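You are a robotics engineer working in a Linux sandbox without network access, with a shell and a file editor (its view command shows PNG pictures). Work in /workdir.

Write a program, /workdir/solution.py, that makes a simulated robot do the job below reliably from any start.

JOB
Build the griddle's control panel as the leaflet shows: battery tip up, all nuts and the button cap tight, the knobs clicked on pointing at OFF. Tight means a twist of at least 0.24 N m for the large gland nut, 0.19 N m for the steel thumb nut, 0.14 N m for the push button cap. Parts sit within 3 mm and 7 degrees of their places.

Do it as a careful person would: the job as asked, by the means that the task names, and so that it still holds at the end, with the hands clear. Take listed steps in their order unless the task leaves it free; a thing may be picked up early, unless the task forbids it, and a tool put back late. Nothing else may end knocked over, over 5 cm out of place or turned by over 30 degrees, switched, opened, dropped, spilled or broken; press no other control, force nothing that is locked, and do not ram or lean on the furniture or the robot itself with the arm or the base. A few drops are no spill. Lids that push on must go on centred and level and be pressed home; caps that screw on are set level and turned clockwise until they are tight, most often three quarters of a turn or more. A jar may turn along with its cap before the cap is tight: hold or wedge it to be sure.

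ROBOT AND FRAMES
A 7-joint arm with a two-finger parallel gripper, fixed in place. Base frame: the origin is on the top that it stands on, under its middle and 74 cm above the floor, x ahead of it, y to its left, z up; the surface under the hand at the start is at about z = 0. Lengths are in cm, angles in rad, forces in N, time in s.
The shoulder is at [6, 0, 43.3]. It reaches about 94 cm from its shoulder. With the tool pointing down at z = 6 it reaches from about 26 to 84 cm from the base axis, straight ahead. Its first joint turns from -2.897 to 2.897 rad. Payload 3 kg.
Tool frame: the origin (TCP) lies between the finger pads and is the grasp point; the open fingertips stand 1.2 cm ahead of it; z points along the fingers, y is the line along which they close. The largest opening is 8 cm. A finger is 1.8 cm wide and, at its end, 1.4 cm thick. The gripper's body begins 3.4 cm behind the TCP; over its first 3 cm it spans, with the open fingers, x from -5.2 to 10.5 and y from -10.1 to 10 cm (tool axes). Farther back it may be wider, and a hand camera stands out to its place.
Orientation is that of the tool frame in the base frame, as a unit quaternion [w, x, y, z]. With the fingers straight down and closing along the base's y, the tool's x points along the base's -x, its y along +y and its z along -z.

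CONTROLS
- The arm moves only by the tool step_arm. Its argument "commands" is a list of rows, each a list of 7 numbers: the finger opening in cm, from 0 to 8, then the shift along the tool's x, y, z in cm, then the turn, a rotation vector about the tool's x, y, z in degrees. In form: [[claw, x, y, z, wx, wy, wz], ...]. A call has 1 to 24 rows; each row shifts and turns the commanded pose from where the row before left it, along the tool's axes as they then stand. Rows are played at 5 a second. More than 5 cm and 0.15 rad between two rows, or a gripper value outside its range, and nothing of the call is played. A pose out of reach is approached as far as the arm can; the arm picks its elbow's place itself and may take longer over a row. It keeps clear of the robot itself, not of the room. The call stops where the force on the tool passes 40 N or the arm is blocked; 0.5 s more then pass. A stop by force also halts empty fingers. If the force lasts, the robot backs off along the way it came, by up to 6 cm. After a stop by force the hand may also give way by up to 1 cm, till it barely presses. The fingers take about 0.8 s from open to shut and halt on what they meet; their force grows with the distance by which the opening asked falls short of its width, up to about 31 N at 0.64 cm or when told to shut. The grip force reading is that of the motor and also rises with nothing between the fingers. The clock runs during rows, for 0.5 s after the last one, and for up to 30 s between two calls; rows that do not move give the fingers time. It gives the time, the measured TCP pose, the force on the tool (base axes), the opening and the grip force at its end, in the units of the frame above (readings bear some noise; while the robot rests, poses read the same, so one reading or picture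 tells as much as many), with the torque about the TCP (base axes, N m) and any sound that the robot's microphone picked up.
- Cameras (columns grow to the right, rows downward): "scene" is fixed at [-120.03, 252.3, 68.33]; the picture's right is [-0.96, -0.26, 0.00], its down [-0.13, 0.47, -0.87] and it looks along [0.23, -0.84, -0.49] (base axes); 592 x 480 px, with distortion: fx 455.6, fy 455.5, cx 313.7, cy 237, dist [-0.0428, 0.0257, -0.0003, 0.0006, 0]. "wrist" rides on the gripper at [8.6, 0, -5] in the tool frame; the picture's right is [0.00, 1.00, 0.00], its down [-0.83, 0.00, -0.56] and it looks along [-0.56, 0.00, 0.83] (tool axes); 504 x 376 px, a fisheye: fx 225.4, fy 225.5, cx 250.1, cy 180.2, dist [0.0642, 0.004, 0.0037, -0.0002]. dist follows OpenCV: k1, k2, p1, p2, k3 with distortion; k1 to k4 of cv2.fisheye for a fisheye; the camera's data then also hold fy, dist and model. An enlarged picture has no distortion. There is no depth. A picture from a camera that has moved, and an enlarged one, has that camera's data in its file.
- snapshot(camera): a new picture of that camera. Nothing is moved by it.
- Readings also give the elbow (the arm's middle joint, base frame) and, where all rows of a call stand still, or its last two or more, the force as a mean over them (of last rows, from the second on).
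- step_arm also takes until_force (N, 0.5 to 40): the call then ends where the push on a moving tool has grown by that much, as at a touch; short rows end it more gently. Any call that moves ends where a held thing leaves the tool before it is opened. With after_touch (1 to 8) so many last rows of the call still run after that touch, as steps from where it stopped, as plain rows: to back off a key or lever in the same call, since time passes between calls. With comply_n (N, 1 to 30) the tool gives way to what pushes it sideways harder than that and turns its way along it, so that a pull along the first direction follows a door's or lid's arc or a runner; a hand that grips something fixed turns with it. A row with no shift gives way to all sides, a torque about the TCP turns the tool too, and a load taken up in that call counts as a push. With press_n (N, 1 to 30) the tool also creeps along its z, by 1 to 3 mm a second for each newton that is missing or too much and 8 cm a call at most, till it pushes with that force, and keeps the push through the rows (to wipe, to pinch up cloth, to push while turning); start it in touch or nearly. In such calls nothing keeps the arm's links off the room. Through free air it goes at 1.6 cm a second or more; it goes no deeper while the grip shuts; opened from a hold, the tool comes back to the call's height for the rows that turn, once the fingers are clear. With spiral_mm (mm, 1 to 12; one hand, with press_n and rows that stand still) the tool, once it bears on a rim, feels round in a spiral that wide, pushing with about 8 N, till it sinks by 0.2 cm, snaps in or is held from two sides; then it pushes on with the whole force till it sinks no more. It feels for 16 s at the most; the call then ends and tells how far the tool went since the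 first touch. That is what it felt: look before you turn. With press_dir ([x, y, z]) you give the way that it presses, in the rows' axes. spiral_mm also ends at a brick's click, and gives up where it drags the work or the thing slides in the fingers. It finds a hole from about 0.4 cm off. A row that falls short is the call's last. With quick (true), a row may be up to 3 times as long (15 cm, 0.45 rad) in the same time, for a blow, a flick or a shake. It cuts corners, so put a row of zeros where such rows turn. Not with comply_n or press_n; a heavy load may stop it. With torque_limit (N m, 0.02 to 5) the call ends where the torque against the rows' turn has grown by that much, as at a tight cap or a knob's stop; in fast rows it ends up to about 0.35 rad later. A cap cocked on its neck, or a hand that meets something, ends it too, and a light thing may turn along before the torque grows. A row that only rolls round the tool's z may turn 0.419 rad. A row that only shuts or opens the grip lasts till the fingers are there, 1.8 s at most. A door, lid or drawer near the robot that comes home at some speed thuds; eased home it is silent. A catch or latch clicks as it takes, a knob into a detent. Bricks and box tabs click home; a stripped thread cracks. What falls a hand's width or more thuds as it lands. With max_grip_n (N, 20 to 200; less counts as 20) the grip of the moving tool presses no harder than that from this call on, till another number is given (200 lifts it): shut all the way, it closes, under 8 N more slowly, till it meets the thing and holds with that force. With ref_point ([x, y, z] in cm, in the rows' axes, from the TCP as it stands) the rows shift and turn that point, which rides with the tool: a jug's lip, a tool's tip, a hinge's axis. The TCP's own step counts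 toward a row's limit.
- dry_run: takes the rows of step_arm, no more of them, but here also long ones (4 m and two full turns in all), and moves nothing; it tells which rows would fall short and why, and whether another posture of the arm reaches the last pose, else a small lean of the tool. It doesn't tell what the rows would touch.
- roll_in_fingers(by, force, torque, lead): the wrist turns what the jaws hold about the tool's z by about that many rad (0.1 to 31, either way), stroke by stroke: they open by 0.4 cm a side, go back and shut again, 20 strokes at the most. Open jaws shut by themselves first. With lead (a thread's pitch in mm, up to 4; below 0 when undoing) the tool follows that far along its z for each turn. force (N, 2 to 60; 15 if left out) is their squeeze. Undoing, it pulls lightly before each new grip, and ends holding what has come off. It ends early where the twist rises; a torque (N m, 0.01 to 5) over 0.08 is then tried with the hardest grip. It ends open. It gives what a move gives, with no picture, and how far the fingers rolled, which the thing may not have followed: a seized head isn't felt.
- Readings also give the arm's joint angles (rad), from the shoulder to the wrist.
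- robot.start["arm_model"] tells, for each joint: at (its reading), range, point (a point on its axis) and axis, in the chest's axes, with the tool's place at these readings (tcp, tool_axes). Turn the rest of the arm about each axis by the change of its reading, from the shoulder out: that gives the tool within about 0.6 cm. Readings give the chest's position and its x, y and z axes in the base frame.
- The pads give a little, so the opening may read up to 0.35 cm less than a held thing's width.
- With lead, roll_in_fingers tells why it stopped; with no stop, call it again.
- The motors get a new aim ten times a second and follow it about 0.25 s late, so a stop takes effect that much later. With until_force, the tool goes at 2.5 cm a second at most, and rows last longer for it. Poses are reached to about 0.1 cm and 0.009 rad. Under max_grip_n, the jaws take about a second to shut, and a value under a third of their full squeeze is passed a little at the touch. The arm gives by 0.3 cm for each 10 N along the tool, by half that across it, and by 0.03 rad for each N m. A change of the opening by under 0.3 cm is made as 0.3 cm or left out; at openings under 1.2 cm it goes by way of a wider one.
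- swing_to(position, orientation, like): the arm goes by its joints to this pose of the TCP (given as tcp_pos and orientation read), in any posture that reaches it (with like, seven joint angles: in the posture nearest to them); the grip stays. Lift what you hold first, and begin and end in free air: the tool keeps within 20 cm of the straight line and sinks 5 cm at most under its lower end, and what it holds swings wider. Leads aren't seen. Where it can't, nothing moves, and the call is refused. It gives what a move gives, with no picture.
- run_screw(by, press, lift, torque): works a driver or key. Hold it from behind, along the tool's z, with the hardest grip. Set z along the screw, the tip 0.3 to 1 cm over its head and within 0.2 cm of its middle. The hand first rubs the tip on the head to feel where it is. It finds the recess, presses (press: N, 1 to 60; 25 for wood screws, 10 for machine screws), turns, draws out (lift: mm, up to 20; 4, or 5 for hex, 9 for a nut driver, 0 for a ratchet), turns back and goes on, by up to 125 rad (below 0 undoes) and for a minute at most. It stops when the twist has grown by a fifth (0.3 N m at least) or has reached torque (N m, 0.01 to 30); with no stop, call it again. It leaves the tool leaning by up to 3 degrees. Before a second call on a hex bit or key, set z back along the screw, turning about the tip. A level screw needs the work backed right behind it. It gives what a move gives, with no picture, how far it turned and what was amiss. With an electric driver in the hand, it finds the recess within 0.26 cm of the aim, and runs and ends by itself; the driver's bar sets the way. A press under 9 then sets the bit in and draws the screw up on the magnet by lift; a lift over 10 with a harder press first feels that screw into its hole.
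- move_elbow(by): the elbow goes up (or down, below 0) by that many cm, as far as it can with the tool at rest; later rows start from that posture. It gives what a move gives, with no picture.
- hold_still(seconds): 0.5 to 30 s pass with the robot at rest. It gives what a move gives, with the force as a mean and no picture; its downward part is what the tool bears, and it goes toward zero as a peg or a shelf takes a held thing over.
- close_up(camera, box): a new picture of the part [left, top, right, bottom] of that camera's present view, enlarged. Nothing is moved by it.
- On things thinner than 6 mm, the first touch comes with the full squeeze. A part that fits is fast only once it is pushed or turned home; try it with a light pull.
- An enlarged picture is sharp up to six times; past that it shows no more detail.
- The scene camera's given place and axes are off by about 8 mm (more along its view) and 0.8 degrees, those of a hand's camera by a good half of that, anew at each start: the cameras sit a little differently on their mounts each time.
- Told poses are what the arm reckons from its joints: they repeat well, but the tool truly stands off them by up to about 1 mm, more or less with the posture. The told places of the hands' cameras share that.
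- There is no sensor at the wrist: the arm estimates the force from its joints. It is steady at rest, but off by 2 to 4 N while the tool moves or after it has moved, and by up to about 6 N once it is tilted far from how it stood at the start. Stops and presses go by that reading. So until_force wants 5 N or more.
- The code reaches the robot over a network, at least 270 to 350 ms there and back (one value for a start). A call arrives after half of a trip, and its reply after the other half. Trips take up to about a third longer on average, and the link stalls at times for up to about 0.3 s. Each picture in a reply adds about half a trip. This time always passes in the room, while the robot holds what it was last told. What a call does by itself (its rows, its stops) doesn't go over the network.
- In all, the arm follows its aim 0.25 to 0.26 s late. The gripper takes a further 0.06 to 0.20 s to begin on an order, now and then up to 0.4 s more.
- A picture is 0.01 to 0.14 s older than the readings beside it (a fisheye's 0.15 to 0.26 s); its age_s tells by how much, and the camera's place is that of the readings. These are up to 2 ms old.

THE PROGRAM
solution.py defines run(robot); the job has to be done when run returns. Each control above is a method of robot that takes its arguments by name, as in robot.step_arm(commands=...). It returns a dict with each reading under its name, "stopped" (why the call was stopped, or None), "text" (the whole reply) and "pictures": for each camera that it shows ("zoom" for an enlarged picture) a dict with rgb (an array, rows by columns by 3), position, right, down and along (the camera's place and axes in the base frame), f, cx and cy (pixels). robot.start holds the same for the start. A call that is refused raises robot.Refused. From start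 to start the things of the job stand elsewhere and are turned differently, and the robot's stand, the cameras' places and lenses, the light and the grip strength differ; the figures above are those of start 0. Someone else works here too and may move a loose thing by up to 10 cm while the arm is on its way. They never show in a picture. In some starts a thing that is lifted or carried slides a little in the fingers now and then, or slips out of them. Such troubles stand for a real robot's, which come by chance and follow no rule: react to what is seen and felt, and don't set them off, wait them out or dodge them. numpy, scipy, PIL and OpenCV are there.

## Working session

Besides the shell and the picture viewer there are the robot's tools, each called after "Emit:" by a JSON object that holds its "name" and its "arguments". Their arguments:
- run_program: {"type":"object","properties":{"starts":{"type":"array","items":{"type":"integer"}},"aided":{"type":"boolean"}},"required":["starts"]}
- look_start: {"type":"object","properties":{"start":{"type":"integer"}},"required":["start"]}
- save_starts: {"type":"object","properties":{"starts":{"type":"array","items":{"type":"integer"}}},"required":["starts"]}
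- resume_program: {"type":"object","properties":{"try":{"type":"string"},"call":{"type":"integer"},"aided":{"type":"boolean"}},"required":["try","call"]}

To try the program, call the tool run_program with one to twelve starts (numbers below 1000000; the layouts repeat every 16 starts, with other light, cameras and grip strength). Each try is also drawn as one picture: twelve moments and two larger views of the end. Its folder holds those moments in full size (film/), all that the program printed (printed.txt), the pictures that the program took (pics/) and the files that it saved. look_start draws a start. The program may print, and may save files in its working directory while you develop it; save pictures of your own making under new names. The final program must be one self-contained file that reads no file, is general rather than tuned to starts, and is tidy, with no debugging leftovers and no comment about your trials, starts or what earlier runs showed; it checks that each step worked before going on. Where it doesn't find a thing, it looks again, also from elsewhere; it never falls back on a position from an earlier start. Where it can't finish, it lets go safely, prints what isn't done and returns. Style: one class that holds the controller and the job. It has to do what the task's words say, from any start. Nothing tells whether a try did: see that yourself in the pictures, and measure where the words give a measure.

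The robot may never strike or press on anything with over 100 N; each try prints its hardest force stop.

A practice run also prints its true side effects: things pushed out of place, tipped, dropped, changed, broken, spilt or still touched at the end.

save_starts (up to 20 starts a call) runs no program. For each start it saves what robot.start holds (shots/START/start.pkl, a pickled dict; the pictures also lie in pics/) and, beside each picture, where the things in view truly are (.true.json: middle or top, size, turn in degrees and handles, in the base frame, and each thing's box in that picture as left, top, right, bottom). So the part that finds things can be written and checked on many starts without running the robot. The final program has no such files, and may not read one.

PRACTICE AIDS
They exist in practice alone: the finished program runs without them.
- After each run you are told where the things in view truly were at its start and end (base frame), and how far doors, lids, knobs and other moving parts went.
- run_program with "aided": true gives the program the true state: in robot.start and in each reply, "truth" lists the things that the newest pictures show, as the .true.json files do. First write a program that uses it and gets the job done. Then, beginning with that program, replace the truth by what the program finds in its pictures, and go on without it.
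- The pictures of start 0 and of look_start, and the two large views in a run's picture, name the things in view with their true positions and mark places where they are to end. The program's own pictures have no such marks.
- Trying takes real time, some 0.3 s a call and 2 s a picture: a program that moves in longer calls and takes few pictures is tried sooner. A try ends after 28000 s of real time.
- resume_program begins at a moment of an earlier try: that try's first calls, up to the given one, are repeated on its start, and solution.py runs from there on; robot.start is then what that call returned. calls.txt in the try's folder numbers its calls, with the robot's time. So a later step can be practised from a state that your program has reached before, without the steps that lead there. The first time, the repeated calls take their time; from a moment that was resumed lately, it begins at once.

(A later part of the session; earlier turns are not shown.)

```bash
cd /workdir; cat src/g_hand.py
```

```text
    # ------------------------------------------------------------------ taking a part

    def lower(self, pos, rot=None, step=0.3, force=7.0):
        """Moves slowly to a pose; tells whether it got there without a touch."""
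        return self.move(pos, rot, step, until_force=force)

    def rise(self):
        """Goes straight up till the hand and its load are over the panel and the loose parts."""
        for _ in range(4):
            heights = np.arange(0.0, 20.0, 0.5)
            rooms = self.air_rooms(self.pos + heights[:, None] * UP, self.rot)[:2].min(0)
            need = heights[np.argmax(rooms > 0.5)]
            if need == 0.0 or self.move(self.pos + need * UP, step=2.5):
                return

    @staticmethod
    def opening_for(part):
        return 2 * part.radius + 1.0

    def approach(self, pos, rot):
        """The poses that lead from free air along the fingers to just over a pose, and down."""
        over = pos + 1.7 * UP
        back = over - rot[:, 2] * max(CLUTTER_TOP + 2.4 - over[2], 2.0) / -rot[2, 2]
        while back[2] < 25.0 and self.air_room(back, rot) < 0.5:
            back = back - rot[:, 2]
        return [(back, rot), (over, rot), (pos, rot)]

    def clear_approaches(self, ends, width, solids):
        """Those of (cost, position, axes) that the hand can get to, as (cost, poses)."""
        pos, rots = (np.array([end[k] for end in ends]) for k in (1, 2))
        for (cost, *end), room in zip(ends, self.hand_room(pos, rots, width, solids)):
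            if room > 0.05:
                poses = self.approach(*end)
                path = np.linspace(poses[1][0], poses[0][0], 5)
                room = min(room, self.hand_room(path, end[1], width, solids).min(),
                           self.clearance(path, end[1], self.load_points(), solids).min())
            if room > 0.05:
                yield cost + 4.0 * max(0.6 - room, 0.0), poses

    def grasps(self, thing, step):
        """Ways to take a part, as (cost, poses), in groups from the plainest to the most awkward."""
        part, solids = thing.part, self.obstacles(but=thing)
        yaws = heading(thing.rot[:, 0]) + np.arange(0, 2 * np.pi, np.pi / (1 if part is FASCIA_PART else 12))
        screens = [solid for solid in solids if solid.centre[2] + solid.half[2] > 3.0]
        for leans, shifts in FASCIA_GRASPS if part is FASCIA_PART else GRASPS:
            ends, ways = [], []
            for (rank, grip), lean, shift, yaw in product(enumerate(part.grips), leans, shifts, yaws):
                rot = tool_down(yaw, lean)
                pos = thing.pos + rot_z(yaw) @ (shift, 0, 0) - 0.6 * rot[:, 2] * FLAT
                pos = pos + (grip - 1.2 + 1.2 * np.cos(lean) + 0.9 * abs(np.sin(lean))) * UP
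                ends.append((0.7 * rank + 0.3 * abs(shift), pos, rot))
            for cost, poses in self.clear_approaches(ends, self.opening_for(part), solids):
                eye = self.view_at(*poses[0]).pos
                cost += 3.0 * self.is_hidden(eye, thing.pos + part.height * UP, screens)
                if part in KEYED:
                    cost += self.placing_cost(step, self.in_hand(thing, *poses[-1]))
                if np.isfinite(cost):
                    ways.append((cost, poses))
            yield ways

    @staticmethod
    def in_hand(thing, pos, rot):
        """A thing's pose in the axes of a tool pose."""
        return Loose(thing.part, (thing.pos - pos) @ rot, rot.T @ thing.rot)

    def look_closely(self, thing):
        """Finds a loose part exactly; gives None if it is not there any more."""
        part = thing.part
        if part is FASCIA_PART:
            view = self.zoom(thing.pos + 1.4 * UP, 10.0)
            seen = self.locate(view, FASCIA, thing.pos, thing.rot, (0.8, 0.8, 0), (1, 1, 0, 0, 0, 0.03))
        else:
            view = self.zoom(thing.pos + part.height / 2 * UP, max(3.5, 0.6 * part.height))
            seen = self.locate(view, part.shape, thing.pos, thing.rot, (0.8, 0.8, 0), STANDING)
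        self.forget(thing)
        if seen.score < 0.6 * part.least_score:
            return None
        self.loose.append(self.as_loose(view, part, seen))
        return self.loose[-1]

    def take(self, thing, step):
        """Picks a part up; tells whether the hand holds it."""
        part = thing.part
        poses = next(filter(None, map(self.go_to_best, self.grasps(thing, step))), None)
        if poses is None:
            if part is FASCIA_PART:
                self.slide_fascia(thing)
            return False
        seen = self.look_closely(thing)
        if seen is None or np.linalg.norm(seen.pos - thing.pos) > 0.4:
            return False
        back, over, pos = (pos + seen.pos - thing.pos for pos, _ in poses)
        rot = (seen.rot @ thing.rot.T if part is FASCIA_PART else LEVEL) @ poses[0][1]
        self.claw = self.opening_for(part)
        reached = self.lower(over, rot, 0.5) and self.lower(pos, rot)
        if reached:
            self.set_claw(0.0)
        if reached and self.grips(part):
            self.forget(seen)
            self.held = self.in_hand(seen, self.pos, self.rot)
            back = back + (part.grips[-1] - 1.5) * UP
        elif reached:
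            self.set_claw(self.opening_for(part))
        self.play(self.rows([(over, rot)] * int(self.pos[2] < over[2]) + [(back, rot)], 2.0))
        self.rise()
        return self.held is not None

    def grips(self, part):
        return -0.6 < self.width - 2 * part.radius < 0.3

    def slide_fascia(self, thing):
        """Draws the fascia with the fingertips towards where the hand has room to take it."""
        solids = self.obstacles(but=thing)
        shifts = grid((1.5, 5.0, 0), 0.5) * (2, 1, 0) @ thing.rot.T
        plate = box_points((-15.15, -2.8, 0.8), (15.15, 2.8, 1.4), 0.7)
        free = np.min([self.clearance(thing.pos + share * shifts, thing.rot, plate, solids[1:])
                       for share in (0.3, 0.6)], axis=0)
        grasp = tool_down(heading(thing.rot[:, 0]))
        width = self.opening_for(FASCIA_PART)
        held_at = thing.pos + 0.36 * shifts + 1.8 * UP
        room = np.max([self.hand_room(held_at + x * thing.rot[:, 0], grasp @ rot_z(turn), width, solids)
                       for turn, x in product((0.0, np.pi), (-3.0, 0.0, 3.0))], axis=0)
        shift = shifts[np.argmax(np.minimum(room, 1.0) + 3.0 * np.minimum(free, 0.6)
                                 - 0.02 * np.linalg.norm(shifts, axis=1))]
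        ends = []
        for turn, lean, aside in product((-np.pi / 2, np.pi / 2), (0.0, -0.3, 0.3), (0.0, 0.7, 1.4)):
            rot = grasp @ rot_z(turn) @ rot_y(-lean)
            tip = thing.pos - aside * unit(shift) + (1.7 + 0.9 * abs(lean)) * UP
            pos = tip - FINGER_TIP * rot[:, 2]
            if self.hand_room(pos + shift, rot, 8.0, solids) > 0.3:
                ends.append((3.0 * abs(lean) - aside, pos, rot))
        poses = ends and self.go_to_best(
            [(cost, poses + [(poses[-1][0] + shift, poses[-1][1])])
             for cost, poses in self.clear_approaches(ends, 8.0, solids)])
        if poses:
            self.claw = 8.0
            if self.lower(*poses[1], 0.5) and not self.lower(poses[2][0] - UP, step=0.1, force=6.0):
                self.move(self.pos + shift, step=0.3, press_n=8.0)
            self.move(self.pos + 2.0 * UP)
            self.rise()

    def put_down(self):
        """Sets the held part upright on a free spot where the hand has room; tells whether it did."""
        part, solids = self.held.part, self.obstacles()
        spots = [self.panel.pos + self.panel.rot @ (0.0, 12.0, 0.0) + grid((9, 3, 0), 1.5) @ self.panel.rot.T]
        spots += [tray.pos + 0.4 * UP + grid((6, 9, 0), 3.0) @ tray.rot.T for tray in self.trays]
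        spots, options = np.vstack(spots), []
        turns = np.array([0.0, np.pi]) if part is FASCIA_PART else np.arange(0, 2 * np.pi, np.pi / 6)
        ways = self.panel.rot @ rot_z(turns)
        body = (self.load_points() - self.held.pos) @ self.held.rot
        free = self.clearance(spots, self.panel.rot, body * FLAT + 1.2 * UP, solids)
        for spot in spots[np.argsort(-free)[:np.sum(free > 0.7)]]:
            room = self.hand_room(spot + 2.0 * UP, ways @ tool_down(0.0), self.opening_for(part) + 1.0, solids)
            cost = 6.0 * np.mean(room < 0.5) + 0.06 * abs(np.linalg.norm(spot[:2] - SHOULDER[:2]) - 45.0)
            options.append((cost, spot))
        ends = [(cost, *self.tool_for(spot + 0.2 * UP, axes))
                for cost, spot in sorted(options, key=lambda option: option[0])[:8] for axes in ways]
        poses = ends and self.go_to_best(list(self.clear_approaches(ends, self.opening_for(part), solids)))
        if not poses:
            return False
        (back, rot), (over, _), (pos, _) = poses
        self.lower(over, rot, 0.5)
        self.lower(pos - 0.5 * UP, rot, 0.15, 6.0)
        self.loose.append(Loose(part, self.on_floor(self.foot()), rot_z(heading((rot @ self.held.rot)[:, 0]))))
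        self.held = None
        self.set_claw(self.opening_for(part))
        self.play(self.rows([(over, rot), (back, rot)], 2.0))
        self.rise()
        return True

    # ------------------------------------------------------------------ bringing it to its place

    def foot(self):
        return self.pos + self.rot @ self.held.pos

    def tool_for(self, foot, axes, held=None):
        """The tool pose that puts a held part at a pose."""
        held = held or self.held
        rot = axes @ held.rot.T
        return foot - rot @ held.pos, rot

    def placings(self, step, held):
        """Ways to bring a held part to its place, as (cost, poses)."""
        part, place, solids = step.part, self.on_panel(step.x), self.obstacles(but_at=step.x)
        high = max(step.mouth + 2.5 + part.radius, self.panel_top + 1.2) * UP
        low = max(step.seat + 0.3, step.mouth - 3.0 if part is BATTERY_PART else 0.0) * UP
        width, options = self.opening_for(part), []
        for turn in (0.0,) if part in KEYED else np.arange(0, 2 * np.pi, np.pi / 12):
            axes = self.panel.rot @ rot_z(turn)
            poses = [self.tool_for(place + z, axes, held) for z in (high, low)]
            room = self.hand_room(*poses[1], width, solids)
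            if room < 0.1:
                continue
            cost = 4.0 * max(0.6 - room, 0.0)
            if part is FASCIA_PART:
                for side in (8.5, -8.5):
                    aside = self.tool_for(place + high + side * axes[:, 1], axes, held)
                    if self.air_room(*aside) > 0.5:
                        options.append((cost, [aside] + poses))
                continue
            cost += 3.0 * self.is_hidden(self.view_at(*poses[0]).pos, place + step.mouth * UP, solids)
            options.append((cost, poses))
            for count in (2, 4) if step.torque else ():
                turned = [self.tool_for(place + step.seat * UP, axes @ rot_z(-0.4 * (k + 1)), held)
                          for k in range(count)]
                if min(self.hand_room(*pose, width, solids) for pose in turned) > 0.3:
                    options.append((cost - 0.3 * count, poses + turned, 0.4 * count))
        return options

    def placing_cost(self, step, held):
        return min([cost + self.posture_for(*way)[0] for cost, *way in self.placings(step, held)],
                   default=np.inf)

    def look_at_held(self):
        """Finds exactly how the part sits in the fingers, also if it has slid or tipped in them."""
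        part = self.held.part
        foot, axes = self.foot(), self.rot @ self.held.rot
        if part is FASCIA_PART:
            ahead = np.sign(axes[:, 0] @ self.rot[:, 0]) * axes[:, 0]
            views = [self.zoom(foot + x * ahead + 1.4 * UP, 3.5) for x in (7.0, -12.0)]
            slack = (0.2, 0.1, 0.2, 0.01, 0.03, 0.02)
        else:
            half = max(2.3 + 0.3 * part.radius, 0.6 * part.height)
            views = [self.zoom(foot + axes[:, 2] * part.height / 2, half)]
            slack = (0.1, 0.1, 0.3, 0.02, 0.02, 0)
        best = None
        for tips, reach in (((0.0,), (0.3, 0.2, 0.4)), (np.arange(-4, 5) * 0.08, (0.8, 0.4, 1.2))):
            for tip in tips:
                turn = turned_by(tip * self.rot[:, 1])
                seen = self.locate(views[0], part.shape, self.pos + turn @ (foot - self.pos), turn @ axes,
                                   reach, slack)
                seen = self.fit(views, part.shape, *seen[:2], slack)
                best = seen if best is None or seen.score > best.score + 0.02 else best
            if best.score > (0.42 if part is FASCIA_PART else 0.52):
                break
        if best.score < 0.33:
            return False
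        rot = self.pointer_near(views[0], *best[:2], 15) if part is KNOB_PART else best.rot
        self.held = self.in_hand(Loose(part, best.pos, rot), self.pos, self.rot)
        return True

    def look_at_place(self, step):
        """Finds exactly where the held part has to go, and moves the panel's frame onto it."""
        x = step.x
        if step.part is FASCIA_PART:
            x = VALVES[1] if self.rot[:, 0] @ self.panel.rot[:, 0] > 0 else IGNITER
        view = self.zoom(self.on_panel(x, min(step.mouth, 8.0) - 1.0), 3.2)
        seen = self.locate(view, self.station(x), self.on_panel(x), LEVEL, (0.8, 0.8, 0), STANDING)
        if seen.score < 0.38:
            return False
        shift = seen.pos - self.on_panel(x)
        self.panel = self.panel._replace(pos=self.panel.pos + shift)
        return step.part not in KEYED or np.linalg.norm(shift) < 0.4

    def line_up(self, step):
        """Brings the held part over its place; gives the axes that it is to have there, or None."""
        for _ in range(4):
            before = self.held
            poses = before.rot[2, 2] < -0.97 and self.go_to_best(self.placings(step, before))
            if not poses or not self.look_at_held():
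                return None
            if (np.linalg.norm(self.held.pos - before.pos) > 0.5
                    or np.linalg.norm(self.held.rot - before.rot) > 0.15):
                continue
            if self.look_at_place(step):
                return self.panel.rot if step.part in KEYED else rot_z(heading(poses[0][1] @ before.rot[:, 0]))
            self.variety += 1.0
            self.check_panel()
        return None

    # ------------------------------------------------------------------ fitting it

    def insert(self, step, axes):
        """Lowers the held part onto or into its place; tells whether it is caught there."""
        place = self.on_panel(step.x)
        deepest = step.mouth - 3.0 if step.part is BATTERY_PART else step.seat - 0.3
        if step.part is FASCIA_PART:
            self.move(*self.tool_for(place + self.foot()[2] * UP, axes))
        self.settle(*self.tool_for(place + (step.mouth + 0.5) * UP, axes))
        for attempt in range(3):
            if attempt:
                self.feel_round()
            if self.foot()[2] > step.caught:
                self.lower(self.pos + (deepest - self.foot()[2]) * UP, step=0.25)
            if self.foot()[2] < step.caught:
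                return True
        self.rise()
        return False

    def feel_round(self):
        """Feels for the way in with a part that bears on a rim."""
        self.play([[self.claw, 0, 0, 0, 0, 0, 0]] * 4, press_n=8.0, spiral_mm=3.0,
                  press_dir=(-UP @ self.rot).tolist())

    def let_go(self):
        self.panel_top = max(self.panel_top, self.foot()[2] + self.held.part.height)
        part, self.held = self.held.part, None
        self.set_claw(self.opening_for(part))
        self.rise()

    def roll_rows(self, angle, lead=0.0, pace=0.33):
        """The rows that roll the tool about its own axis, following a thread's lead."""
        count = int(abs(angle) / pace) + 1
        row = (self.claw, 0, 0, lead * angle / (2 * np.pi * count), 0, 0, np.degrees(angle / count))
        return [[float(v) for v in row]] * count

    def start_thread(self, step):
        """Turns the held part onto its thread as far as the hand can."""
        foot, axes = self.foot(), self.rot @ self.held.rot
        solids, poses = self.obstacles(but_at=step.x), []
        for angle in np.arange(0.14, min(3.2, self.limits[6, 1] - self.joints[6] - 0.15), 0.14):
            pose = self.tool_for(foot - (0.08 + PITCH * angle / (2 * np.pi)) * UP, rot_z(-angle) @ axes)
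            if self.hand_room(*pose, self.opening_for(step.part), solids) < 0.25:
                break
            poses.append(pose)
        self.play(self.rows(poses, turn=0.145), torque_limit=0.3)

    def go_to_turn(self, step, longest=4.5):
        """Brings the open hand over a fitted part where it can roll farthest; gives that angle."""
        pos, pitch = self.on_panel(step.x, step.seat + step.part.grips[0]), np.pi / 36
        rots, solids = tool_down(-pitch * np.arange(72)), self.obstacles(but_at=step.x)
        free = np.min([self.hand_room(pos + z * UP, rots, self.opening_for(step.part), solids)
                       for z in (0.0, 2.0, 4.0)], axis=0) > 0.25
        options = []
        for first in np.flatnonzero(free & (~np.roll(free, 1) | (np.arange(72) % 6 == 0))):
            most = np.argmin(np.r_[np.roll(free, -first)[:int(longest / pitch) + 1], False]) - 1
            for count in {most, 3 * most // 4, most // 2} - {0, 1, 2}:
                turns = np.linspace(0, count * pitch, count // 6 + 2)[1:]
                poses = self.approach(pos, rots[first]) + [(pos, rots[first] @ rot_z(t)) for t in turns]
                options.append((2.0 * longest / turns[-1], poses, turns[-1] + 0.2))
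        poses = self.go_to_best(options)
        if poses is None:
            raise Failure(f"the hand has no room to turn the {step.part.name}")
        return heading((poses[0][1].T @ poses[-1][1])[:, 0]) % (2 * np.pi)

    def resists(self, step, angle):
        """Turns the gripped part on in small steps; tells whether it is tight beyond doubt."""
        twists = [0.0, 0.0]
        for _ in range(int(min(angle, 0.85) / 0.09)):
            self.play(self.roll_rows(0.09))
            twists.append(self.torque[2])
            if min(twists[-2:]) > step.torque + 0.2:
                return True
        return np.mean(sorted(twists)[-3:]) > max(step.torque + 0.06, 0.25)

    def tighten(self, step):
        """Screws a part down stroke by stroke; tells whether it got tight."""
        part, stroke = step.part, self.go_to_turn(step)
        seen = self.look_at_fitted(step)
        if seen is None:
            return False
        rot, turned, stiff, tight = tool_down(heading(-self.rot[:, 0])), 0.0, False, False
        self.claw = self.opening_for(part)
        if not self.lower(seen.pos + part.grips[0] * UP, rot, 0.5):
            self.rise()
            return False
        while not tight and turned < 8.0 + 75.0 * max(seen.pos[2] - step.seat, 0.0):
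            height = max(seen.pos[2] - PITCH * turned / (2 * np.pi), step.seat + 0.05) + part.grips[0]
            rows = self.rows([(seen.pos * FLAT + height * UP, rot)]) + [[0.0] * 7]
            self.claw = 0.0
            if stiff:
                self.play(rows)
                stiff, tight = False, self.grips(part) and self.resists(step, stroke)
            else:
                stiff = not self.play(rows + self.roll_rows(stroke, PITCH), torque_limit=0.27)
            if not self.grips(part):
                turned = np.inf
            got = (heading((rot.T @ self.rot)[:, 0]) + 0.5) % (2 * np.pi) - 0.5
            turned += max(got, 0.3)
            self.claw = self.opening_for(part)
            self.play([[self.claw, 0, 0, 0, 0, 0, 0]] + ([] if tight else self.roll_rows(-got, pace=0.41)))
        self.rise()
        return tight

    def click(self, step, seen, force):
        """Presses a knob home with the shut fingers; tells whether it clicked."""
        self.go_to_turn(step, 0.6)
        self.set_claw(0.0)
        touch = seen.pos + (step.part.height + FINGER_TIP) * UP
        self.settle(touch + 0.5 * UP, tool_down(heading(-self.rot[:, 0])))
        self.lower(touch - 1.8 * UP, step=0.1, force=force)
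        clicked = "snap" in str(self.reply.get("heard"))
        self.move(touch + 3.0 * UP, step=2.0)
        self.set_claw(self.opening_for(step.part))
        return clicked

    def look_at_fitted(self, step):
        """How the camera shows a part that is on its place, however high; None if it does not."""
        place = self.on_panel(step.x, step.seat)
        if step.part is FASCIA_PART:
            view = self.zoom(place + 1.4 * UP, 10.0)
            seen = self.locate(view, FASCIA, place, self.panel.rot, (0.2, 0.2, 0.6),
                               (0.2, 0.2, 0.3, 0, 0.02, 0.01))
        else:
            view = self.zoom(place + (step.part.height - 0.8) * UP, 3.5)
            station = self.station(step.x)
            shape = Shape(placed(step.part.shape, 0.0, 0.0, step.seat), (), station.floor, station.turned)
            seen = self.locate(view, shape, self.on_panel(step.x, 0.4), LEVEL, (0.0, 0.0, 0.9),
                               (0.1, 0.1, 0.3, 0, 0, 0))
            seen = seen._replace(pos=seen.pos + step.seat * UP)
        return self.as_loose(view, step.part, seen) if seen.score > 0.33 else None
```

Emit:
{"name": "run_program", "arguments": {"starts": [0,2,6,8]}}

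```text
start 0: the program ran to its end; ended at 315 s after 171 calls; force stops 0; side effects: none; picture: runs/020_start0/film.png
truly, at the start (base frame, cm): gas manifold middle [24.1, 14.9, 4.0], turned -96.0 degrees; black fascia panel middle [37.7, 14.5, 0.7], turned -85.0 degrees; brass valve spindle middle [38.0, 51.0, 4.1], turned -90.0 degrees; white seal bush middle [21.6, 53.7, 1.2], turned -47.0 degrees; chrome bezel middle [27.5, -8.8, 1.2], turned -137.0 degrees; brass valve spindle middle [38.0, 39.0, 4.1], turned -90.0 degrees; white seal bush middle [24.5, 42.9, 1.2], turned -113.0 degrees; chrome bezel middle [32.3, -21.0, 1.2], turned -78.0 degrees; red igniter battery middle [38.0, 45.0, 2.9], turned -90.0 degrees; large gland nut middle [28.0, 51.2, 1.3], turned -85.0 degrees; steel thumb nut middle [21.3, -8.2, 1.2], turned -90.0 degrees; burner knob middle [34.3, -6.1, 1.8], turned -110.0 degrees; large gland nut middle [19.3, 41.4, 1.3], turned -24.0 degrees; burner knob middle [40.6, -23.0, 1.8], turned 11.0 degrees; control panel leaflet middle [55.4, 14.3, 13.3], turned -89.0 degrees; valve part tray middle [29.5, 45.0, 0.8], turned -90.0 degrees
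truly, at the end (base frame, cm): gas manifold middle [24.1, 14.9, 4.0], turned -96.0 degrees; black fascia panel middle [37.7, 14.5, 0.7], turned -85.0 degrees; brass valve spindle middle [23.0, 7.7, 5.5], turned 23.0 degrees; white seal bush middle [23.0, 7.7, 4.6], turned 20.0 degrees; chrome bezel middle [27.5, -8.8, 1.2], turned -137.0 degrees; brass valve spindle middle [23.9, 14.9, 5.5], turned 38.0 degrees; white seal bush middle [23.9, 14.9, 4.6], turned -31.0 degrees; chrome bezel middle [32.3, -21.0, 1.2], turned -78.0 degrees; red igniter battery middle [38.0, 45.0, 2.9], turned -90.0 degrees; large gland nut middle [28.0, 51.2, 1.3], turned -85.0 degrees; steel thumb nut middle [21.3, -8.2, 1.2], turned -90.0 degrees; burner knob middle [34.3, -6.1, 1.8], turned -110.0 degrees; large gland nut middle [19.3, 41.4, 1.3], turned -24.0 degrees; steel thumb nut middle [21.2, -14.4, 1.2], turned -90.0 degrees; burner knob middle [40.6, -23.0, 1.8], turned 11.0 degrees; push button cap middle [21.2, -21.1, 1.6], turned -90.0 degrees
Stopped: the seal bush could not be fitted.
Not done: seal bush, gland nut, gland nut, battery, fascia, thumb nut, thumb nut, button cap, bezel, bezel, knob, knob.
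 spi:35 spi:35 bus:40 bus(12):114 | calls 158 time 314 cpu 58

start 2: the program ran to its end; ended at 443 s after 230 calls; force stops 0; side effects: none; picture: runs/020_start2/film.png
truly, at the start (base frame, cm): gas manifold middle [37.7, 4.9, 4.0], turned -154.0 degrees; black fascia panel middle [50.6, -5.5, 0.7], turned -132.0 degrees; brass valve spindle middle [73.5, 19.8, 4.1], turned -135.0 degrees; white seal bush middle [67.0, 31.7, 1.2], turned -82.0 degrees; chrome bezel middle [22.5, -17.3, 1.2], turned 32.0 degrees; brass valve spindle middle [65.0, 11.3, 4.1], turned -135.0 degrees; white seal bush middle [52.5, 24.0, 1.2], turned -19.0 degrees; red igniter battery middle [70.0, 8.2, 2.5], turned 44.0 degrees; large gland nut middle [59.5, 33.3, 1.3], turned -16.0 degrees; steel thumb nut middle [19.6, -10.0, 1.2], turned -134.0 degrees; burner knob middle [28.5, -23.2, 1.8], turned 44.0 degrees; large gland nut middle [54.7, 19.8, 1.3], turned -55.0 degrees; push button cap middle [11.7, -22.7, 1.6], turned 49.0 degrees; valve part tray middle [63.3, 21.6, 0.8], turned -135.0 degrees
truly, at the end (base frame, cm): gas manifold middle [37.7, 4.9, 4.0], turned -154.0 degrees; black fascia panel middle [50.6, -5.5, 0.7], turned -132.0 degrees; brass valve spindle middle [31.1, 2.0, 5.5], turned -4.0 degrees; chrome bezel middle [22.5, -17.3, 1.2], turned 32.0 degrees; brass valve spindle middle [37.6, 5.1, 5.5], turned 160.0 degrees; chrome bezel middle [17.1, -26.6, 1.2], turned -11.0 degrees; red igniter battery middle [70.1, 8.2, 2.5], turned 42.0 degrees; large gland nut middle [31.1, 2.0, 5.3], turned -71.0 degrees; steel thumb nut middle [19.6, -10.0, 1.2], turned -134.0 degrees; burner knob middle [28.5, -23.2, 1.8], turned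 44.0 degrees; large gland nut middle [37.6, 5.1, 4.9], turned -138.0 degrees; steel thumb nut middle [15.3, -14.5, 1.2], turned -134.0 degrees; burner knob middle [25.6, -31.7, 1.8], turned -55.0 degrees; push button cap middle [11.7, -22.7, 1.6], turned 49.0 degrees; valve part tray middle [63.3, 21.6, 0.8], turned -135.0 degrees; control panel leaflet middle [57.9, -21.6, 13.3], turned -135.0 degrees
SLIP 72 [73.5  19.89 14.43]
Stopped: the hand has no room to turn the gland nut.
Not done: gland nut, battery, fascia, thumb nut, thumb nut, button cap, bezel, bezel, knob, knob.
 spi:41 spi(2):61 bus:40 bus:44 nut:107 nut:66 | calls 227 time 443 cpu 55

start 6: the program ran to its end; ended at 1150 s after 564 calls; force stops 1, the hardest at 40 N; side effects: none; picture: runs/020_start6/film.png
truly, at the start (base frame, cm): gas manifold middle [40.5, -23.7, 4.0], turned 179.0 degrees; black fascia panel middle [40.1, -39.2, 0.7], turned 174.0 degrees; brass valve spindle middle [76.0, -38.0, 4.1], turned -180.0 degrees; white seal bush middle [78.7, -15.1, 0.8], turned -17.0 degrees; chrome bezel middle [16.2, -25.4, 1.2], turned -17.0 degrees; brass valve spindle middle [64.0, -38.0, 4.1], turned -180.0 degrees; white seal bush middle [58.0, -37.3, 0.8], turned 2.0 degrees; red igniter battery middle [70.9, -41.3, 2.9], turned -2.0 degrees; large gland nut middle [77.5, -32.1, 1.3], turned -15.0 degrees; steel thumb nut middle [17.4, -20.2, 1.2], turned 174.0 degrees; large gland nut middle [65.9, -27.2, 1.3], turned 39.0 degrees; camp grill firebox middle [40.8, -20.5, -11.4], turned 180.0 degrees; valve part tray middle [70.0, -29.5, 0.8], turned -180.0 degrees; knob tray middle [10.1, -28.3, 0.7], turned 174.0 degrees; control panel leaflet middle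 [36.6, -55.7, 13.3], turned -179.0 degrees
truly, at the end (base frame, cm): gas manifold middle [40.5, -23.8, 4.0], turned 178.0 degrees; black fascia panel middle [40.5, -23.5, 6.0], turned 178.0 degrees; chrome bezel middle [40.5, -23.5, 6.8], turned -93.0 degrees; chrome bezel middle [33.3, -23.3, 6.8], turned -137.0 degrees; steel thumb nut middle [54.0, -23.9, 7.4], turned 55.0 degrees; burner knob middle [40.5, -23.5, 9.3], turned 178.0 degrees; steel thumb nut middle [27.0, -23.1, 7.4], turned 173.0 degrees; burner knob middle [33.3, -23.3, 9.3], turned 178.0 degrees; push button cap middle [48.3, -23.7, 8.1], turned 111.0 degrees; control panel leaflet middle [36.6, -55.7, 13.3], turned -179.0 degrees; valve part tray middle [70.0, -29.5, 0.8], turned 180.0 degrees; camp grill firebox middle [40.8, -20.5, -11.4], turned 180.0 degrees; knob tray middle [10.1, -28.3, 0.7], turned 174.0 degrees
The control panel is built.
 spi:30 spi:35 bus:34 bus:35 nut:97 nut:105 bat:29 fas(2):69 nut:167 nut:168 cap:103 bez:41 bez:38 kno:49 kno:70 | calls 562 time 1149 cpu 100

start 8: the program ran to its end; ended at 1059 s after 547 calls; force stops 0; side effects: none; picture: runs/020_start8/film.png
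truly, at the start (base frame, cm): gas manifold middle [25.4, 14.5, 4.0], turned -94.0 degrees; black fascia panel middle [38.4, 13.6, 0.7], turned -96.0 degrees; brass valve spindle middle [38.8, 52.0, 4.1], turned -93.0 degrees; white seal bush middle [41.6, 36.8, 1.2], turned 146.0 degrees; chrome bezel middle [26.1, -13.2, 1.2], turned 26.0 degrees; brass valve spindle middle [38.1, 40.0, 4.1], turned -93.0 degrees; white seal bush middle [22.1, 47.3, 1.2], turned 175.0 degrees; chrome bezel middle [29.0, -19.5, 1.2], turned -90.0 degrees; red igniter battery middle [38.4, 46.0, 2.9], turned -93.0 degrees; large gland nut middle [25.6, 54.9, 1.3], turned 86.0 degrees; steel thumb nut middle [20.7, -8.5, 1.2], turned -90.0 degrees; burner knob middle [37.1, -8.1, 1.8], turned -150.0 degrees; large gland nut middle [24.7, 42.6, 1.3], turned 129.0 degrees; steel thumb nut middle [20.7, -14.7, 1.2], turned -90.0 degrees; burner knob middle [39.1, -23.4, 1.8], turned -117.0 degrees; push button cap middle [22.5, -22.8, 1.6], turned 83.0 degrees
truly, at the end (base frame, cm): gas manifold middle [25.4, 14.4, 4.0], turned -94.0 degrees; black fascia panel middle [25.1, 14.4, 6.0], turned -93.0 degrees; brass valve spindle middle [25.2, 14.4, 5.5], turned 38.0 degrees; chrome bezel middle [26.1, -13.2, 1.2], turned 26.0 degrees; brass valve spindle middle [24.7, 7.2, 5.5], turned 4.0 degrees; chrome bezel middle [29.0, -19.5, 1.2], turned -90.0 degrees; red igniter battery middle [25.7, 22.2, 5.7], turned 112.0 degrees; large gland nut middle [24.7, 7.2, 4.9], turned -68.0 degrees; burner knob middle [37.1, -8.1, 1.8], turned -150.0 degrees; large gland nut middle [25.1, 14.4, 4.9], turned -124.0 degrees; steel thumb nut middle [26.0, 27.9, 7.4], turned -136.0 degrees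; burner knob middle [39.1, -23.4, 1.8], turned -117.0 degrees; push button cap middle [22.5, -22.8, 1.6], turned 83.0 degrees; control panel leaflet middle [55.5, 15.0, 13.3], turned -90.0 degrees; knob tray middle [29.5, -15.0, 0.7], turned -90.0 degrees; valve part tray middle [29.9, 46.6, 0.8], turned -93.0 degrees
SLIP 43 [37.98 40.02 14.53]
SLIP 491 [32.43 15.17 13.12]
Stopped: no thumb nut was found.
Not done: thumb nut, button cap, bezel, bezel, knob, knob.
 spi(2):51 spi:34 bus(2):43 bus(10):98 nut:155 nut:150 bat:34 fas(3):124 nut(2):174 nut(2):99 | calls 527 time 1059 cpu 111
```

```bash
cd /workdir; cat src/c_motion.py; cat dev/harness.py dev/full.py
```

```text
    # ------------------------------------------------------------------ kinematics

    @staticmethod
    def forward(q):
        """TCP, tool axes, elbow and wrist for joint angles (last axis)."""
        upper = rot_z(q[..., 0]) @ rot_y(q[..., 1]) @ rot_z(q[..., 2])
        fore = upper @ rot_y(q[..., 3])
        hand = fore @ rot_z(q[..., 4]) @ rot_y(q[..., 5])
        elbow = SHOULDER + upper @ UPPER_ARM
        wrist = elbow + fore @ FOREARM
        return wrist + hand @ WRIST_TO_TCP, hand @ rot_z(q[..., 6]), elbow, wrist

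    def postures(self, pos, rot):
        """The elbow-up joint angles that reach a pose, sampled along the last joint."""
        q7 = np.linspace(*self.limits[6], 200)
        hand = rot @ rot_z(-q7)
        reach = pos - hand @ WRIST_TO_TCP - SHOULDER
        a, b = np.linalg.norm(UPPER_ARM), np.linalg.norm(FOREARM)
        kink = np.arctan2(UPPER_ARM[0], UPPER_ARM[2]) - np.arctan2(FOREARM[0], FOREARM[2])
        local = np.einsum("nji,nj->ni", hand, reach)
        with np.errstate(invalid="ignore"):
            q4 = np.arccos(((reach ** 2).sum(1) - a * a - b * b) / (2 * a * b)) + kink
            bent = rot_y(-q4) @ UPPER_ARM + FOREARM
            roll = np.arcsin(-local[:, 1] / bent[:, 0])
        found = []
        for q5 in (roll, wrap(np.pi - roll)):
            q6 = wrap(np.arctan2(bent[:, 0] * np.cos(q5), bent[:, 2])
                      - np.arctan2(local[:, 0], local[:, 2]))
            upper = hand @ rot_y(-q6) @ rot_z(-q5) @ rot_y(-q4)
            for s in (1, -1):
                found.append(np.c_[np.arctan2(s * upper[:, 1, 2], s * upper[:, 0, 2]),
                                   s * np.arccos(np.clip(upper[:, 2, 2], -1, 1)),
                                   np.arctan2(s * upper[:, 2, 1], -s * upper[:, 2, 0]),
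                                   q4, q5, q6, q7])
        q = np.vstack(found)
        return q[(self.joint_room(q) > 0) & (np.abs(q[:, 2]) < 1.5)]

    def joint_room(self, q):
        return np.minimum(q - self.limits[:, 0], self.limits[:, 1] - q).min(-1)

    def bearing_of(self, q):
        """Numbers that tell postures apart, also where the first and third joint are in line."""
        return np.c_[self.forward(q)[2] / 20.0, q[:, :1] + q[:, 2:3], q[:, 3:], 0.3 * q[:, :1]]

    def posture_for(self, poses, roll=0.0):
        """The cost and joint angles of the best posture to begin a run of poses in.

        The last joint is to have room for a roll.
        """
        first = self.postures(*poses[0])
        first = first[first[:, 6] + roll < self.limits[6, 1]]
        q, room, strain = first, self.joint_room(first), 0.0
        for pose in poses[1:]:
            options = self.postures(*pose)
            if not len(options) or not len(first):
                return np.inf, None
            gaps = np.linalg.norm(self.bearing_of(q)[:, None] - self.bearing_of(options), axis=2)
            q, strain = options[gaps.argmin(1)], np.maximum(strain, gaps.min(1))
            room = np.minimum(room, self.joint_room(q))
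        if not len(first):
            return np.inf, None
        cost = (6.0 * np.maximum(0.3 - room, 0) + 0.4 * np.abs(first[:, 2])
                + 2.0 * np.maximum(strain - 0.5, 0) + 0.2 * np.abs(first[:, 4])
                + 0.12 * np.linalg.norm(first - self.joints, axis=1))
        cost[(room < 0.04) | (strain > 1.2)] = np.inf
        return cost.min(), first[cost.argmin()]

    # ------------------------------------------------------------------ clearance

    @staticmethod
    def hand_boxes(width):
        """The pads, fingers, body and camera of the hand as boxes in tool axes."""
        h = width / 2
        return np.array([
            ((-0.9, h, -0.7), (0.9, h + 1.5, FINGER_TIP)),
            ((-0.9, -h - 1.5, -0.7), (0.9, -h, FINGER_TIP)),
            ((-1.05, h + 0.8, -3.4), (1.05, h + 2.7, -0.7)),
            ((-1.05, -h - 2.7, -3.4), (1.05, -h - 0.8, -0.7)),
            ((-2.0, -10.3, -6.5), (2.0, 10.3, -3.4)), ((-3.0, -10.3, -11.0), (3.0, 10.3, -6.5)),
            ((-5.2, -1.6, -8.1), (-3.0, 1.6, -4.5)), ((7.6, -1.2, -8.3), (10.9, 1.2, -5.0)),
            ((3.0, -0.5, -9.8), (7.6, 0.5, -7.0))])

    def hand_points(self, width, step):
        """Points on the hand and the wrist, in tool axes."""
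        turn = np.arange(0, 2 * np.pi, step / 4.5)
        wrist = [rot_z(turn) @ (4.5, 0.0, z) for z in (-11.0, -15.0, -21.0, -27.0)]
        return np.vstack([box_points(low, high, step) for low, high in self.hand_boxes(width)] + wrist)

    @staticmethod
    def clearance(pos, rot, points, solids):
        """The least distance between tool-fixed points and solids, for one pose or many."""
        world = np.asarray(pos)[..., None, :] + points @ np.swapaxes(rot, -1, -2)
        flat = world.reshape(-1, 3)
        middle = (flat.min(0) + flat.max(0)) / 2
        spread = np.linalg.norm(flat.max(0) - middle)
        least = np.full(world.shape[:-2], 3.0)
        for solid in solids:
            if distance_to(solid, middle) < spread + 3.0:
                least = np.minimum(least, distance_to(solid, world).min(-1))
        return least

    def air_rooms(self, pos, rot):
        """How far the hand and its load keep from what is on the table, panel, stand and leaflet."""
        points = np.vstack([self.hand_points(self.width, 2.0), self.load_points()])
        panel = [block(self.panel, (-16.0, -3.5, 0), (16.0, 3.5, self.panel_top + 0.5))] if self.panel else []
        return np.array([self.clearance(pos, rot, points, solids)
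                         for solids in ([CLUTTER], panel, STAND, self.leaflet_solids(2.2))])

    def air_room(self, pos, rot):
        return self.air_rooms(pos, rot).min(0)

    def joint_path(self, start, end):
        count = int(np.abs(end - start).max() / 0.06) + 3
        return start + np.linspace(0, 1, count)[:, None] * (end - start)

    def path_is_clear(self, start, end, margins):
        pos, rot, elbow, wrist = self.forward(self.joint_path(start, end))
        if pos[:, 2].min() < min(CLUTTER_TOP + FINGER_TIP, pos[0, 2] - 0.1, pos[-1, 2] - 0.1):
            return False
        if rot[:, 2, 2].max() > min(-0.6, rot[0, 2, 2], rot[-1, 2, 2]) + 0.3:
            return False
        arm = np.vstack([wrist, (2 * wrist + elbow) / 3])
        return (np.all(self.air_rooms(pos, rot).min(1) > margins)
                and all(distance_to(s, arm).min() > 9.0 for s in self.leaflet_solids(0.0)))

    def routes(self, goal):
        """Clear ways to a posture as lists of postures, straight or by way of higher poses."""
        start = self.joints
        at_ends = self.air_rooms(*self.forward(np.array([start, goal]))[:2]).min(1)
        margins = np.minimum((0.3, 0.3, 0.8, 0.8), at_ends - 0.05)
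        if self.path_is_clear(start, goal, margins):
            yield [goal]
        for rise in (3.0, 7.0, 13.0, 20.0):
            for shares in ((0.5,), (0.33, 0.67), (0.0, 0.25, 0.5, 0.75, 1.0)):
                for out in (0.0, -6.0, 6.0):
                    way = [self.raised(start, goal, s, rise, out) for s in shares] + [goal]
                    if all(self.path_is_clear(a, b, margins) for a, b in zip([start] + way, way)):
                        yield way

    def raised(self, start, goal, share, rise, out):
        """A posture part of the way from start to goal, with the TCP moved up and outwards."""
        q = start + share * (goal - start)
        ends, here = self.forward(np.array([start, goal]))[0], self.forward(q)[0]
        aim = here + out * unit((here - SHOULDER) * (1, 1, 0))
        aim[2] = (1 - share) * ends[0, 2] + share * ends[1, 2] + rise
        for _ in range(6):
            pos = self.forward(q + np.vstack([np.zeros(7), 1e-4 * np.eye(7)]))[0]
            slope = (pos[1:] - pos[0]).T / 1e-4
            q = q + slope.T @ np.linalg.solve(slope @ slope.T + 20.0 * np.eye(3), aim - pos[0])
            q = np.clip(q, self.limits[:, 0] + 0.05, self.limits[:, 1] - 0.05)
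        return q

    # ------------------------------------------------------------------ motion

    def note(self, reply):
        """Takes over the readings of a reply, and notices when the held part is gone."""
        w, x, y, z = reply["orientation"]
        self.pos = np.array(reply["tcp_pos"], float)
        self.joints = np.array(reply["joint angles"], float)
        self.rot = Rotation.from_quat([x, y, z, w]).as_matrix()
        self.width = float(reply["width"])
        self.force = np.array(reply["contact_force"], float)
        self.torque = np.array(reply["wrist_torque"], float)
        self.reply = reply
        if self.held is not None and not self.grips(self.held.part):
            self.held = None
            raise Slip
        return reply

    def rows(self, poses, step=4.0, turn=0.13):
        """The rows that lead in straight lines through the poses."""
        rows, (pos, rot) = [], (self.pos, self.rot)
        for goal, goal_rot in poses:
            spin = Rotation.from_matrix(rot.T @ goal_rot).as_rotvec()
            count = int(max(1, np.ceil(np.linalg.norm(goal - pos) / step),
                            np.ceil(np.linalg.norm(spin) / turn)))
            for _ in range(count):
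                shift = rot.T @ (goal - pos) / count
                rows.append([float(v) for v in (self.claw, *shift, *np.degrees(spin / count))])
                rot = rot @ Rotation.from_rotvec(spin / count).as_matrix()
            pos, rot = goal, goal_rot
        return rows

    def play(self, rows, **options):
        """Plays rows; tells whether they ran to their end."""
        for i in range(0, len(rows), 24):
            if self.note(self.robot.step_arm(commands=rows[i:i + 24], **options))["stopped"]:
                return False
        return True

    def move(self, pos, rot=None, step=4.0, **options):
        return self.play(self.rows([(pos, self.rot if rot is None else rot)], step), **options)

    def settle(self, pos, rot):
        """Goes to a pose and corrects what the motors leave over."""
        self.move(pos, rot)
        if np.linalg.norm(self.pos - pos) > 0.09:
            self.move(pos, rot)

    def set_claw(self, width, **options):
        self.claw = float(np.clip(width, 0.0, 8.0))
        self.play([[self.claw, 0, 0, 0, 0, 0, 0]], **options)

    def can_reach(self, poses):
        reply = self.robot.dry_run(commands=self.rows(poses, step=60.0, turn=3.0))
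        return not reply.get("would fall short")

    def swing(self, goal, depth=0):
        """Goes by the joints to a posture, in halves where the way bows out."""
        pos, rot, _, _ = self.forward(self.joint_path(self.joints, goal))
        bow = np.linalg.norm(np.cross(pos - pos[0], unit(pos[-1] - pos[0])), axis=1).max()
        if bow < 12.0 and pos[:, 2].min() > min(pos[0, 2], pos[-1, 2]) - 4.0:
            x, y, z, w = Rotation.from_matrix(rot[-1]).as_quat().tolist()
            try:
                self.note(self.robot.swing_to(position=pos[-1].tolist(), orientation=[w, x, y, z],
                                              like=goal.tolist()))
                return np.linalg.norm(self.pos - pos[-1]) < 1.0
            except self.robot.Refused:
                depth += 1
        return (depth < 4 and self.swing((self.joints + goal) / 2, depth + 1)
                and self.swing(goal, depth + 1))

    def travel(self, goal):
        """Goes through free air to a posture; tells whether it got there."""
        for attempt in range(3):
            ways = self.routes(goal)
            for _ in range(attempt):
                next(ways, None)
            way = next(ways, None)
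            if way is None:
                break
            if all(self.swing(q) for q in way):
                return True
        return False

    def go_to_best(self, options):
        """Goes to the first pose of the best of (cost, poses[, roll]) that the arm can follow.

        Gives that option's poses, or None. After mishaps, chance has a say in what is best.
        """
        options = [(cost + self.variety * self.dice.random(), *rest) for cost, *rest in options]
        ranked = []
        for cost, poses, *roll in sorted(options, key=lambda option: option[0]):
            if len(ranked) >= 4 and cost > sorted(r[0] for r in ranked)[3]:
                break
            extra, q = self.posture_for(poses, *roll)
            if np.isfinite(extra):
                ranked.append((cost + extra, q, poses))
        for _, q, poses in sorted(ranked, key=lambda option: option[0])[:6]:
            if self.travel(q) and (len(poses) == 1 or self.can_reach(poses[1:] + poses[:1])):
                return poses
        return None


import pickle, base64, time as _time, zlib
np.set_printoptions(precision=2, suppress=True, linewidth=220)
PARTS = {p.name: p for p in (*TRAY_PARTS[0], *TRAY_PARTS[1], FASCIA_PART)}
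SHAPE_NAMES = {id(v): k for k, v in list(globals().items()) if isinstance(v, Shape)}

class Spy:
    def __init__(s, robot, n=0):
        s.r, s.start, s.Refused, s.n = robot, robot.start, robot.Refused, n
        s.f = open('log.txt', 'w'); s.truth = []; s.pics = []; s.t = 0
    def log(s, *a): print(*a, file=s.f, flush=True)
    def __getattr__(s, name):
        def call(**k):
            d = ' '.join('%s=%s' % (a[:5], b if not isinstance(b, float) else round(b, 2)) for a, b in k.items() if a not in ('commands', 'like', 'orientation', 'camera', 'position', 'box'))
            if 'commands' in k:
                c = np.array(k['commands']); m = c[:, 1:].sum(0); d += ' %dr c%.1f [%.2f %.2f %.2f %.0fd]' % (len(c), c[-1, 0], *m[:3], m[5])
            try: o = getattr(s.r, name)(**k)
            except s.Refused as e:
                s.log('   REFUSED', name, d, str(e)[:120]); raise
            s.n += 1; s.t = o.get('time', s.t); s.last = o
            if name == 'swing_to' and not o['stopped']: s.log('  #%d swing %.1f %.1f %.1f' % (s.n, *o['tcp_pos']), np.round(o['joint angles'], 1).tolist(), o.get('heard') or '')
            elif name not in ('snapshot', 'close_up', 'dry_run'):
                extra = {a: str(b)[:150] for a, b in o.items() if a not in KNOWN and not a.startswith('joints allow') and not a.startswith('stopped in') and a != 'mean force'}
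                s.log('  #%d t%.0f %s %s > %.2f %.2f %.2f F %.0f %.0f %.1f Tz %.2f w%.2f' % (s.n, s.t, name[:4], d.strip(), *o['tcp_pos'], *o['contact_force'], o['wrist_torque'][2], o['width']), ('STOP ' + str(o['stopped'])[8:90]) if o['stopped'] else '', extra or '')
            elif name == 'dry_run' and o.get('would fall short'): s.log('  #%d short' % s.n, str(o['would fall short'])[:150])
            if 'truth' in o and o.get('pictures'): s.truth = o['truth']
            return o
        return call
KNOWN = {'stopped', 'text', 'time', 'tcp_pos', 'orientation', 'contact_force', 'wrist_torque', 'width', 'grasp_force', 'joint angles', 'elbow', 'chest position', 'chest axes', 'pictures', 'truth'}

class Dev(PanelBuilder):
    depth = 0
    def log(s, *a): s.robot.log(*a)
    def view_from(s, picture):
        v = super().view_from(picture); v.fields['n'] = s.robot.n
        if s.robot.n and hasattr(s, 'mount_error'):
            p = dict(picture); p['rgb'] = cv2.imencode('.png', p['rgb'])[1]
            pickle.dump(dict(pic=p, pos=s.pos, rot=s.rot, width=s.width, state=s.state(), truth=s.robot.truth), open('v%03d.pkl' % s.robot.n, 'wb'))
        return v
    def state(s):
        d = {k: v for k, v in s.__dict__.items() if k not in ('robot', 'reply', 'lens', 'depth', 'fits', 'dice')}
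        def enc(x):
            if isinstance(x, Loose): return ('L', x.part.name, x.pos, x.rot)
            if isinstance(x, Step): return ('S', STEPS.index(x) if x in STEPS else [(t.part.name, t.x) for t in STEPS].index((x.part.name, x.x)))
            if isinstance(x, Sighting): return ('G', *x)
            if isinstance(x, Solid): return ('W', *x)
            if isinstance(x, list): return [enc(y) for y in x]
            return x
        d = {k: enc(v) for k, v in d.items()}
        d['lens'] = tuple(s.lens._replace(rgb=None, log=None, fields={}))
        return d
    def restore(s, d):
        def dec(x):
            if isinstance(x, tuple) and x and isinstance(x[0], str):
                return Loose(PARTS[x[1]], *x[2:]) if x[0] == 'L' else STEPS[x[1]] if x[0] == 'S' else Solid(*x[1:]) if x[0] == 'W' else Sighting(*x[1:])
            if isinstance(x, list): return [dec(y) for y in x]
            return x
        s.slips, s.dice, s.variety, s.panel_top = [], np.random.default_rng(0), 0.0, 8.0
        s.__dict__.update({k: dec(v) for k, v in d.items()})
        s.lens = View(*d['lens'])._replace(rgb=np.zeros((376, 504, 3), np.float32))
    def checkpoint(s, tag=''):
        pickle.dump(s.state(), open('c%03d.pkl' % s.robot.n, 'wb')); s.log('CHECKPOINT', s.robot.n, tag)
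    def show(s, kind, view, shape, pos, seen):
        name = SHAPE_NAMES.get(id(shape), 'station')
        if not hasattr(s, 'fits'): s.fits = []
        s.fits.append((view.fields.get('n'), name, tuple(shape), seen.pos, seen.rot, seen.score, s.mount_error.copy()))
        s.log('     %s %s v%s s%.2f %.2f %.2f %.2f d %.2f %.2f %.2f' % (kind, name, view.fields.get('n'), seen.score, *seen.pos, *(seen.pos - pos)), 'yaw %.1f tilt %.1f' % (np.degrees(heading(seen.rot[:, 0])), np.degrees(np.arccos(np.clip(seen.rot[2, 2], -1, 1)))))
    def locate(s, view, shape, pos, rot, *a, **k):
        s.depth += 1; seen = super().locate(view, shape, pos, rot, *a, **k); s.depth -= 1
        if not s.depth: s.show('locate', view, shape, pos, seen)
        return seen
    def fit(s, views, shape, pos, rot, *a, **k):
        seen = super().fit(views, shape, pos, rot, *a, **k)
        if not s.depth: s.show('fit', views[0], shape, pos, seen)
        return seen
    def hunt(s, views, shape, middle, *a, **k):
        s.depth += 1; seen = super().hunt(views, shape, middle, *a, **k); s.depth -= 1
        s.show('hunt', views[0], shape, middle, seen); return seen
    def spot(s, view, part, *a, **k):
        s.depth += 1; found = super().spot(view, part, *a, **k); s.depth -= 1
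        for seen in found: s.show('spot', view, part.shape, seen.pos, seen)
        return found
    def calibrate(s):
        s.depth += 1; r = super().calibrate(); s.depth -= 1; s.log('   calibrate', r, s.mount_error.round(3).tolist()); return r
    def take_stock(s, *a, **k):
        s.depth += 1; super().take_stock(*a, **k); s.depth -= 1
        s.log('   stock:', '; '.join('%s %s' % (t.part.name, t.pos.round(1)) for t in s.loose))

    def do_step(s, step):
        s.checkpoint('before ' + step.part.name); t = s.robot.t; s.tries = 0
        try: return super().do_step(step)
        finally: s.summary = getattr(s, 'summary', '') + ' %s%s:%.0f' % (step.part.name.split()[-1][:3], '(%d)' % s.tries if s.tries > 1 else '', s.robot.t - t)
    def note(s, reply):
        try: return super().note(reply)
        except Slip:
            s.log('SLIP at', s.pos); print('SLIP', s.robot.n, s.pos); raise

def _traced(name):
    def f(s, *a, **k):
        if name == 'try_step': s.tries += 1
        t0 = _time.process_time(); s.log('>', name, *[(x.part.name, getattr(x, 'x', None) if isinstance(x, Step) else x.pos) if isinstance(x, (Step, Loose)) else x.name if isinstance(x, Part) else '' for x in a])
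        r = getattr(PanelBuilder, name)(s, *a, **k)
        s.log('<', name, r if isinstance(r, (bool, np.bool_, float, str, type(None))) else '', 'cpu %.1f' % (_time.process_time() - t0), ('held', s.held.pos, s.held.rot[:, 2]) if s.held else ''); return r
    return f
for _n in TRACED:
    if hasattr(PanelBuilder, _n): setattr(Dev, _n, _traced(_n))

def run(robot):
    spy = Spy(robot, RESUME[0] if RESUME else 0)
    if RESUME:
        a = Dev.__new__(Dev); a.robot = spy; a.restore(pickle.loads(zlib.decompress(base64.b64decode(RESUME[1]))))
        if 'tcp_pos' in robot.start: a.note(robot.start)
    else: a = Dev(spy)
    try: main(a)
    finally:
        pickle.dump(getattr(a, 'fits', []), open('fits.pkl', 'wb')); print(getattr(a, 'summary', ''), '| calls', spy.n, 'time %.0f' % spy.t, 'cpu %.0f' % _time.process_time())

def main(a):
    if RESUME:
        a.prepare = lambda: None
        global STEPS
        todo, a.do_step = a.do_step, lambda step: a.done.remove(step) if step in a.done else todo(step)
    a.build()
```

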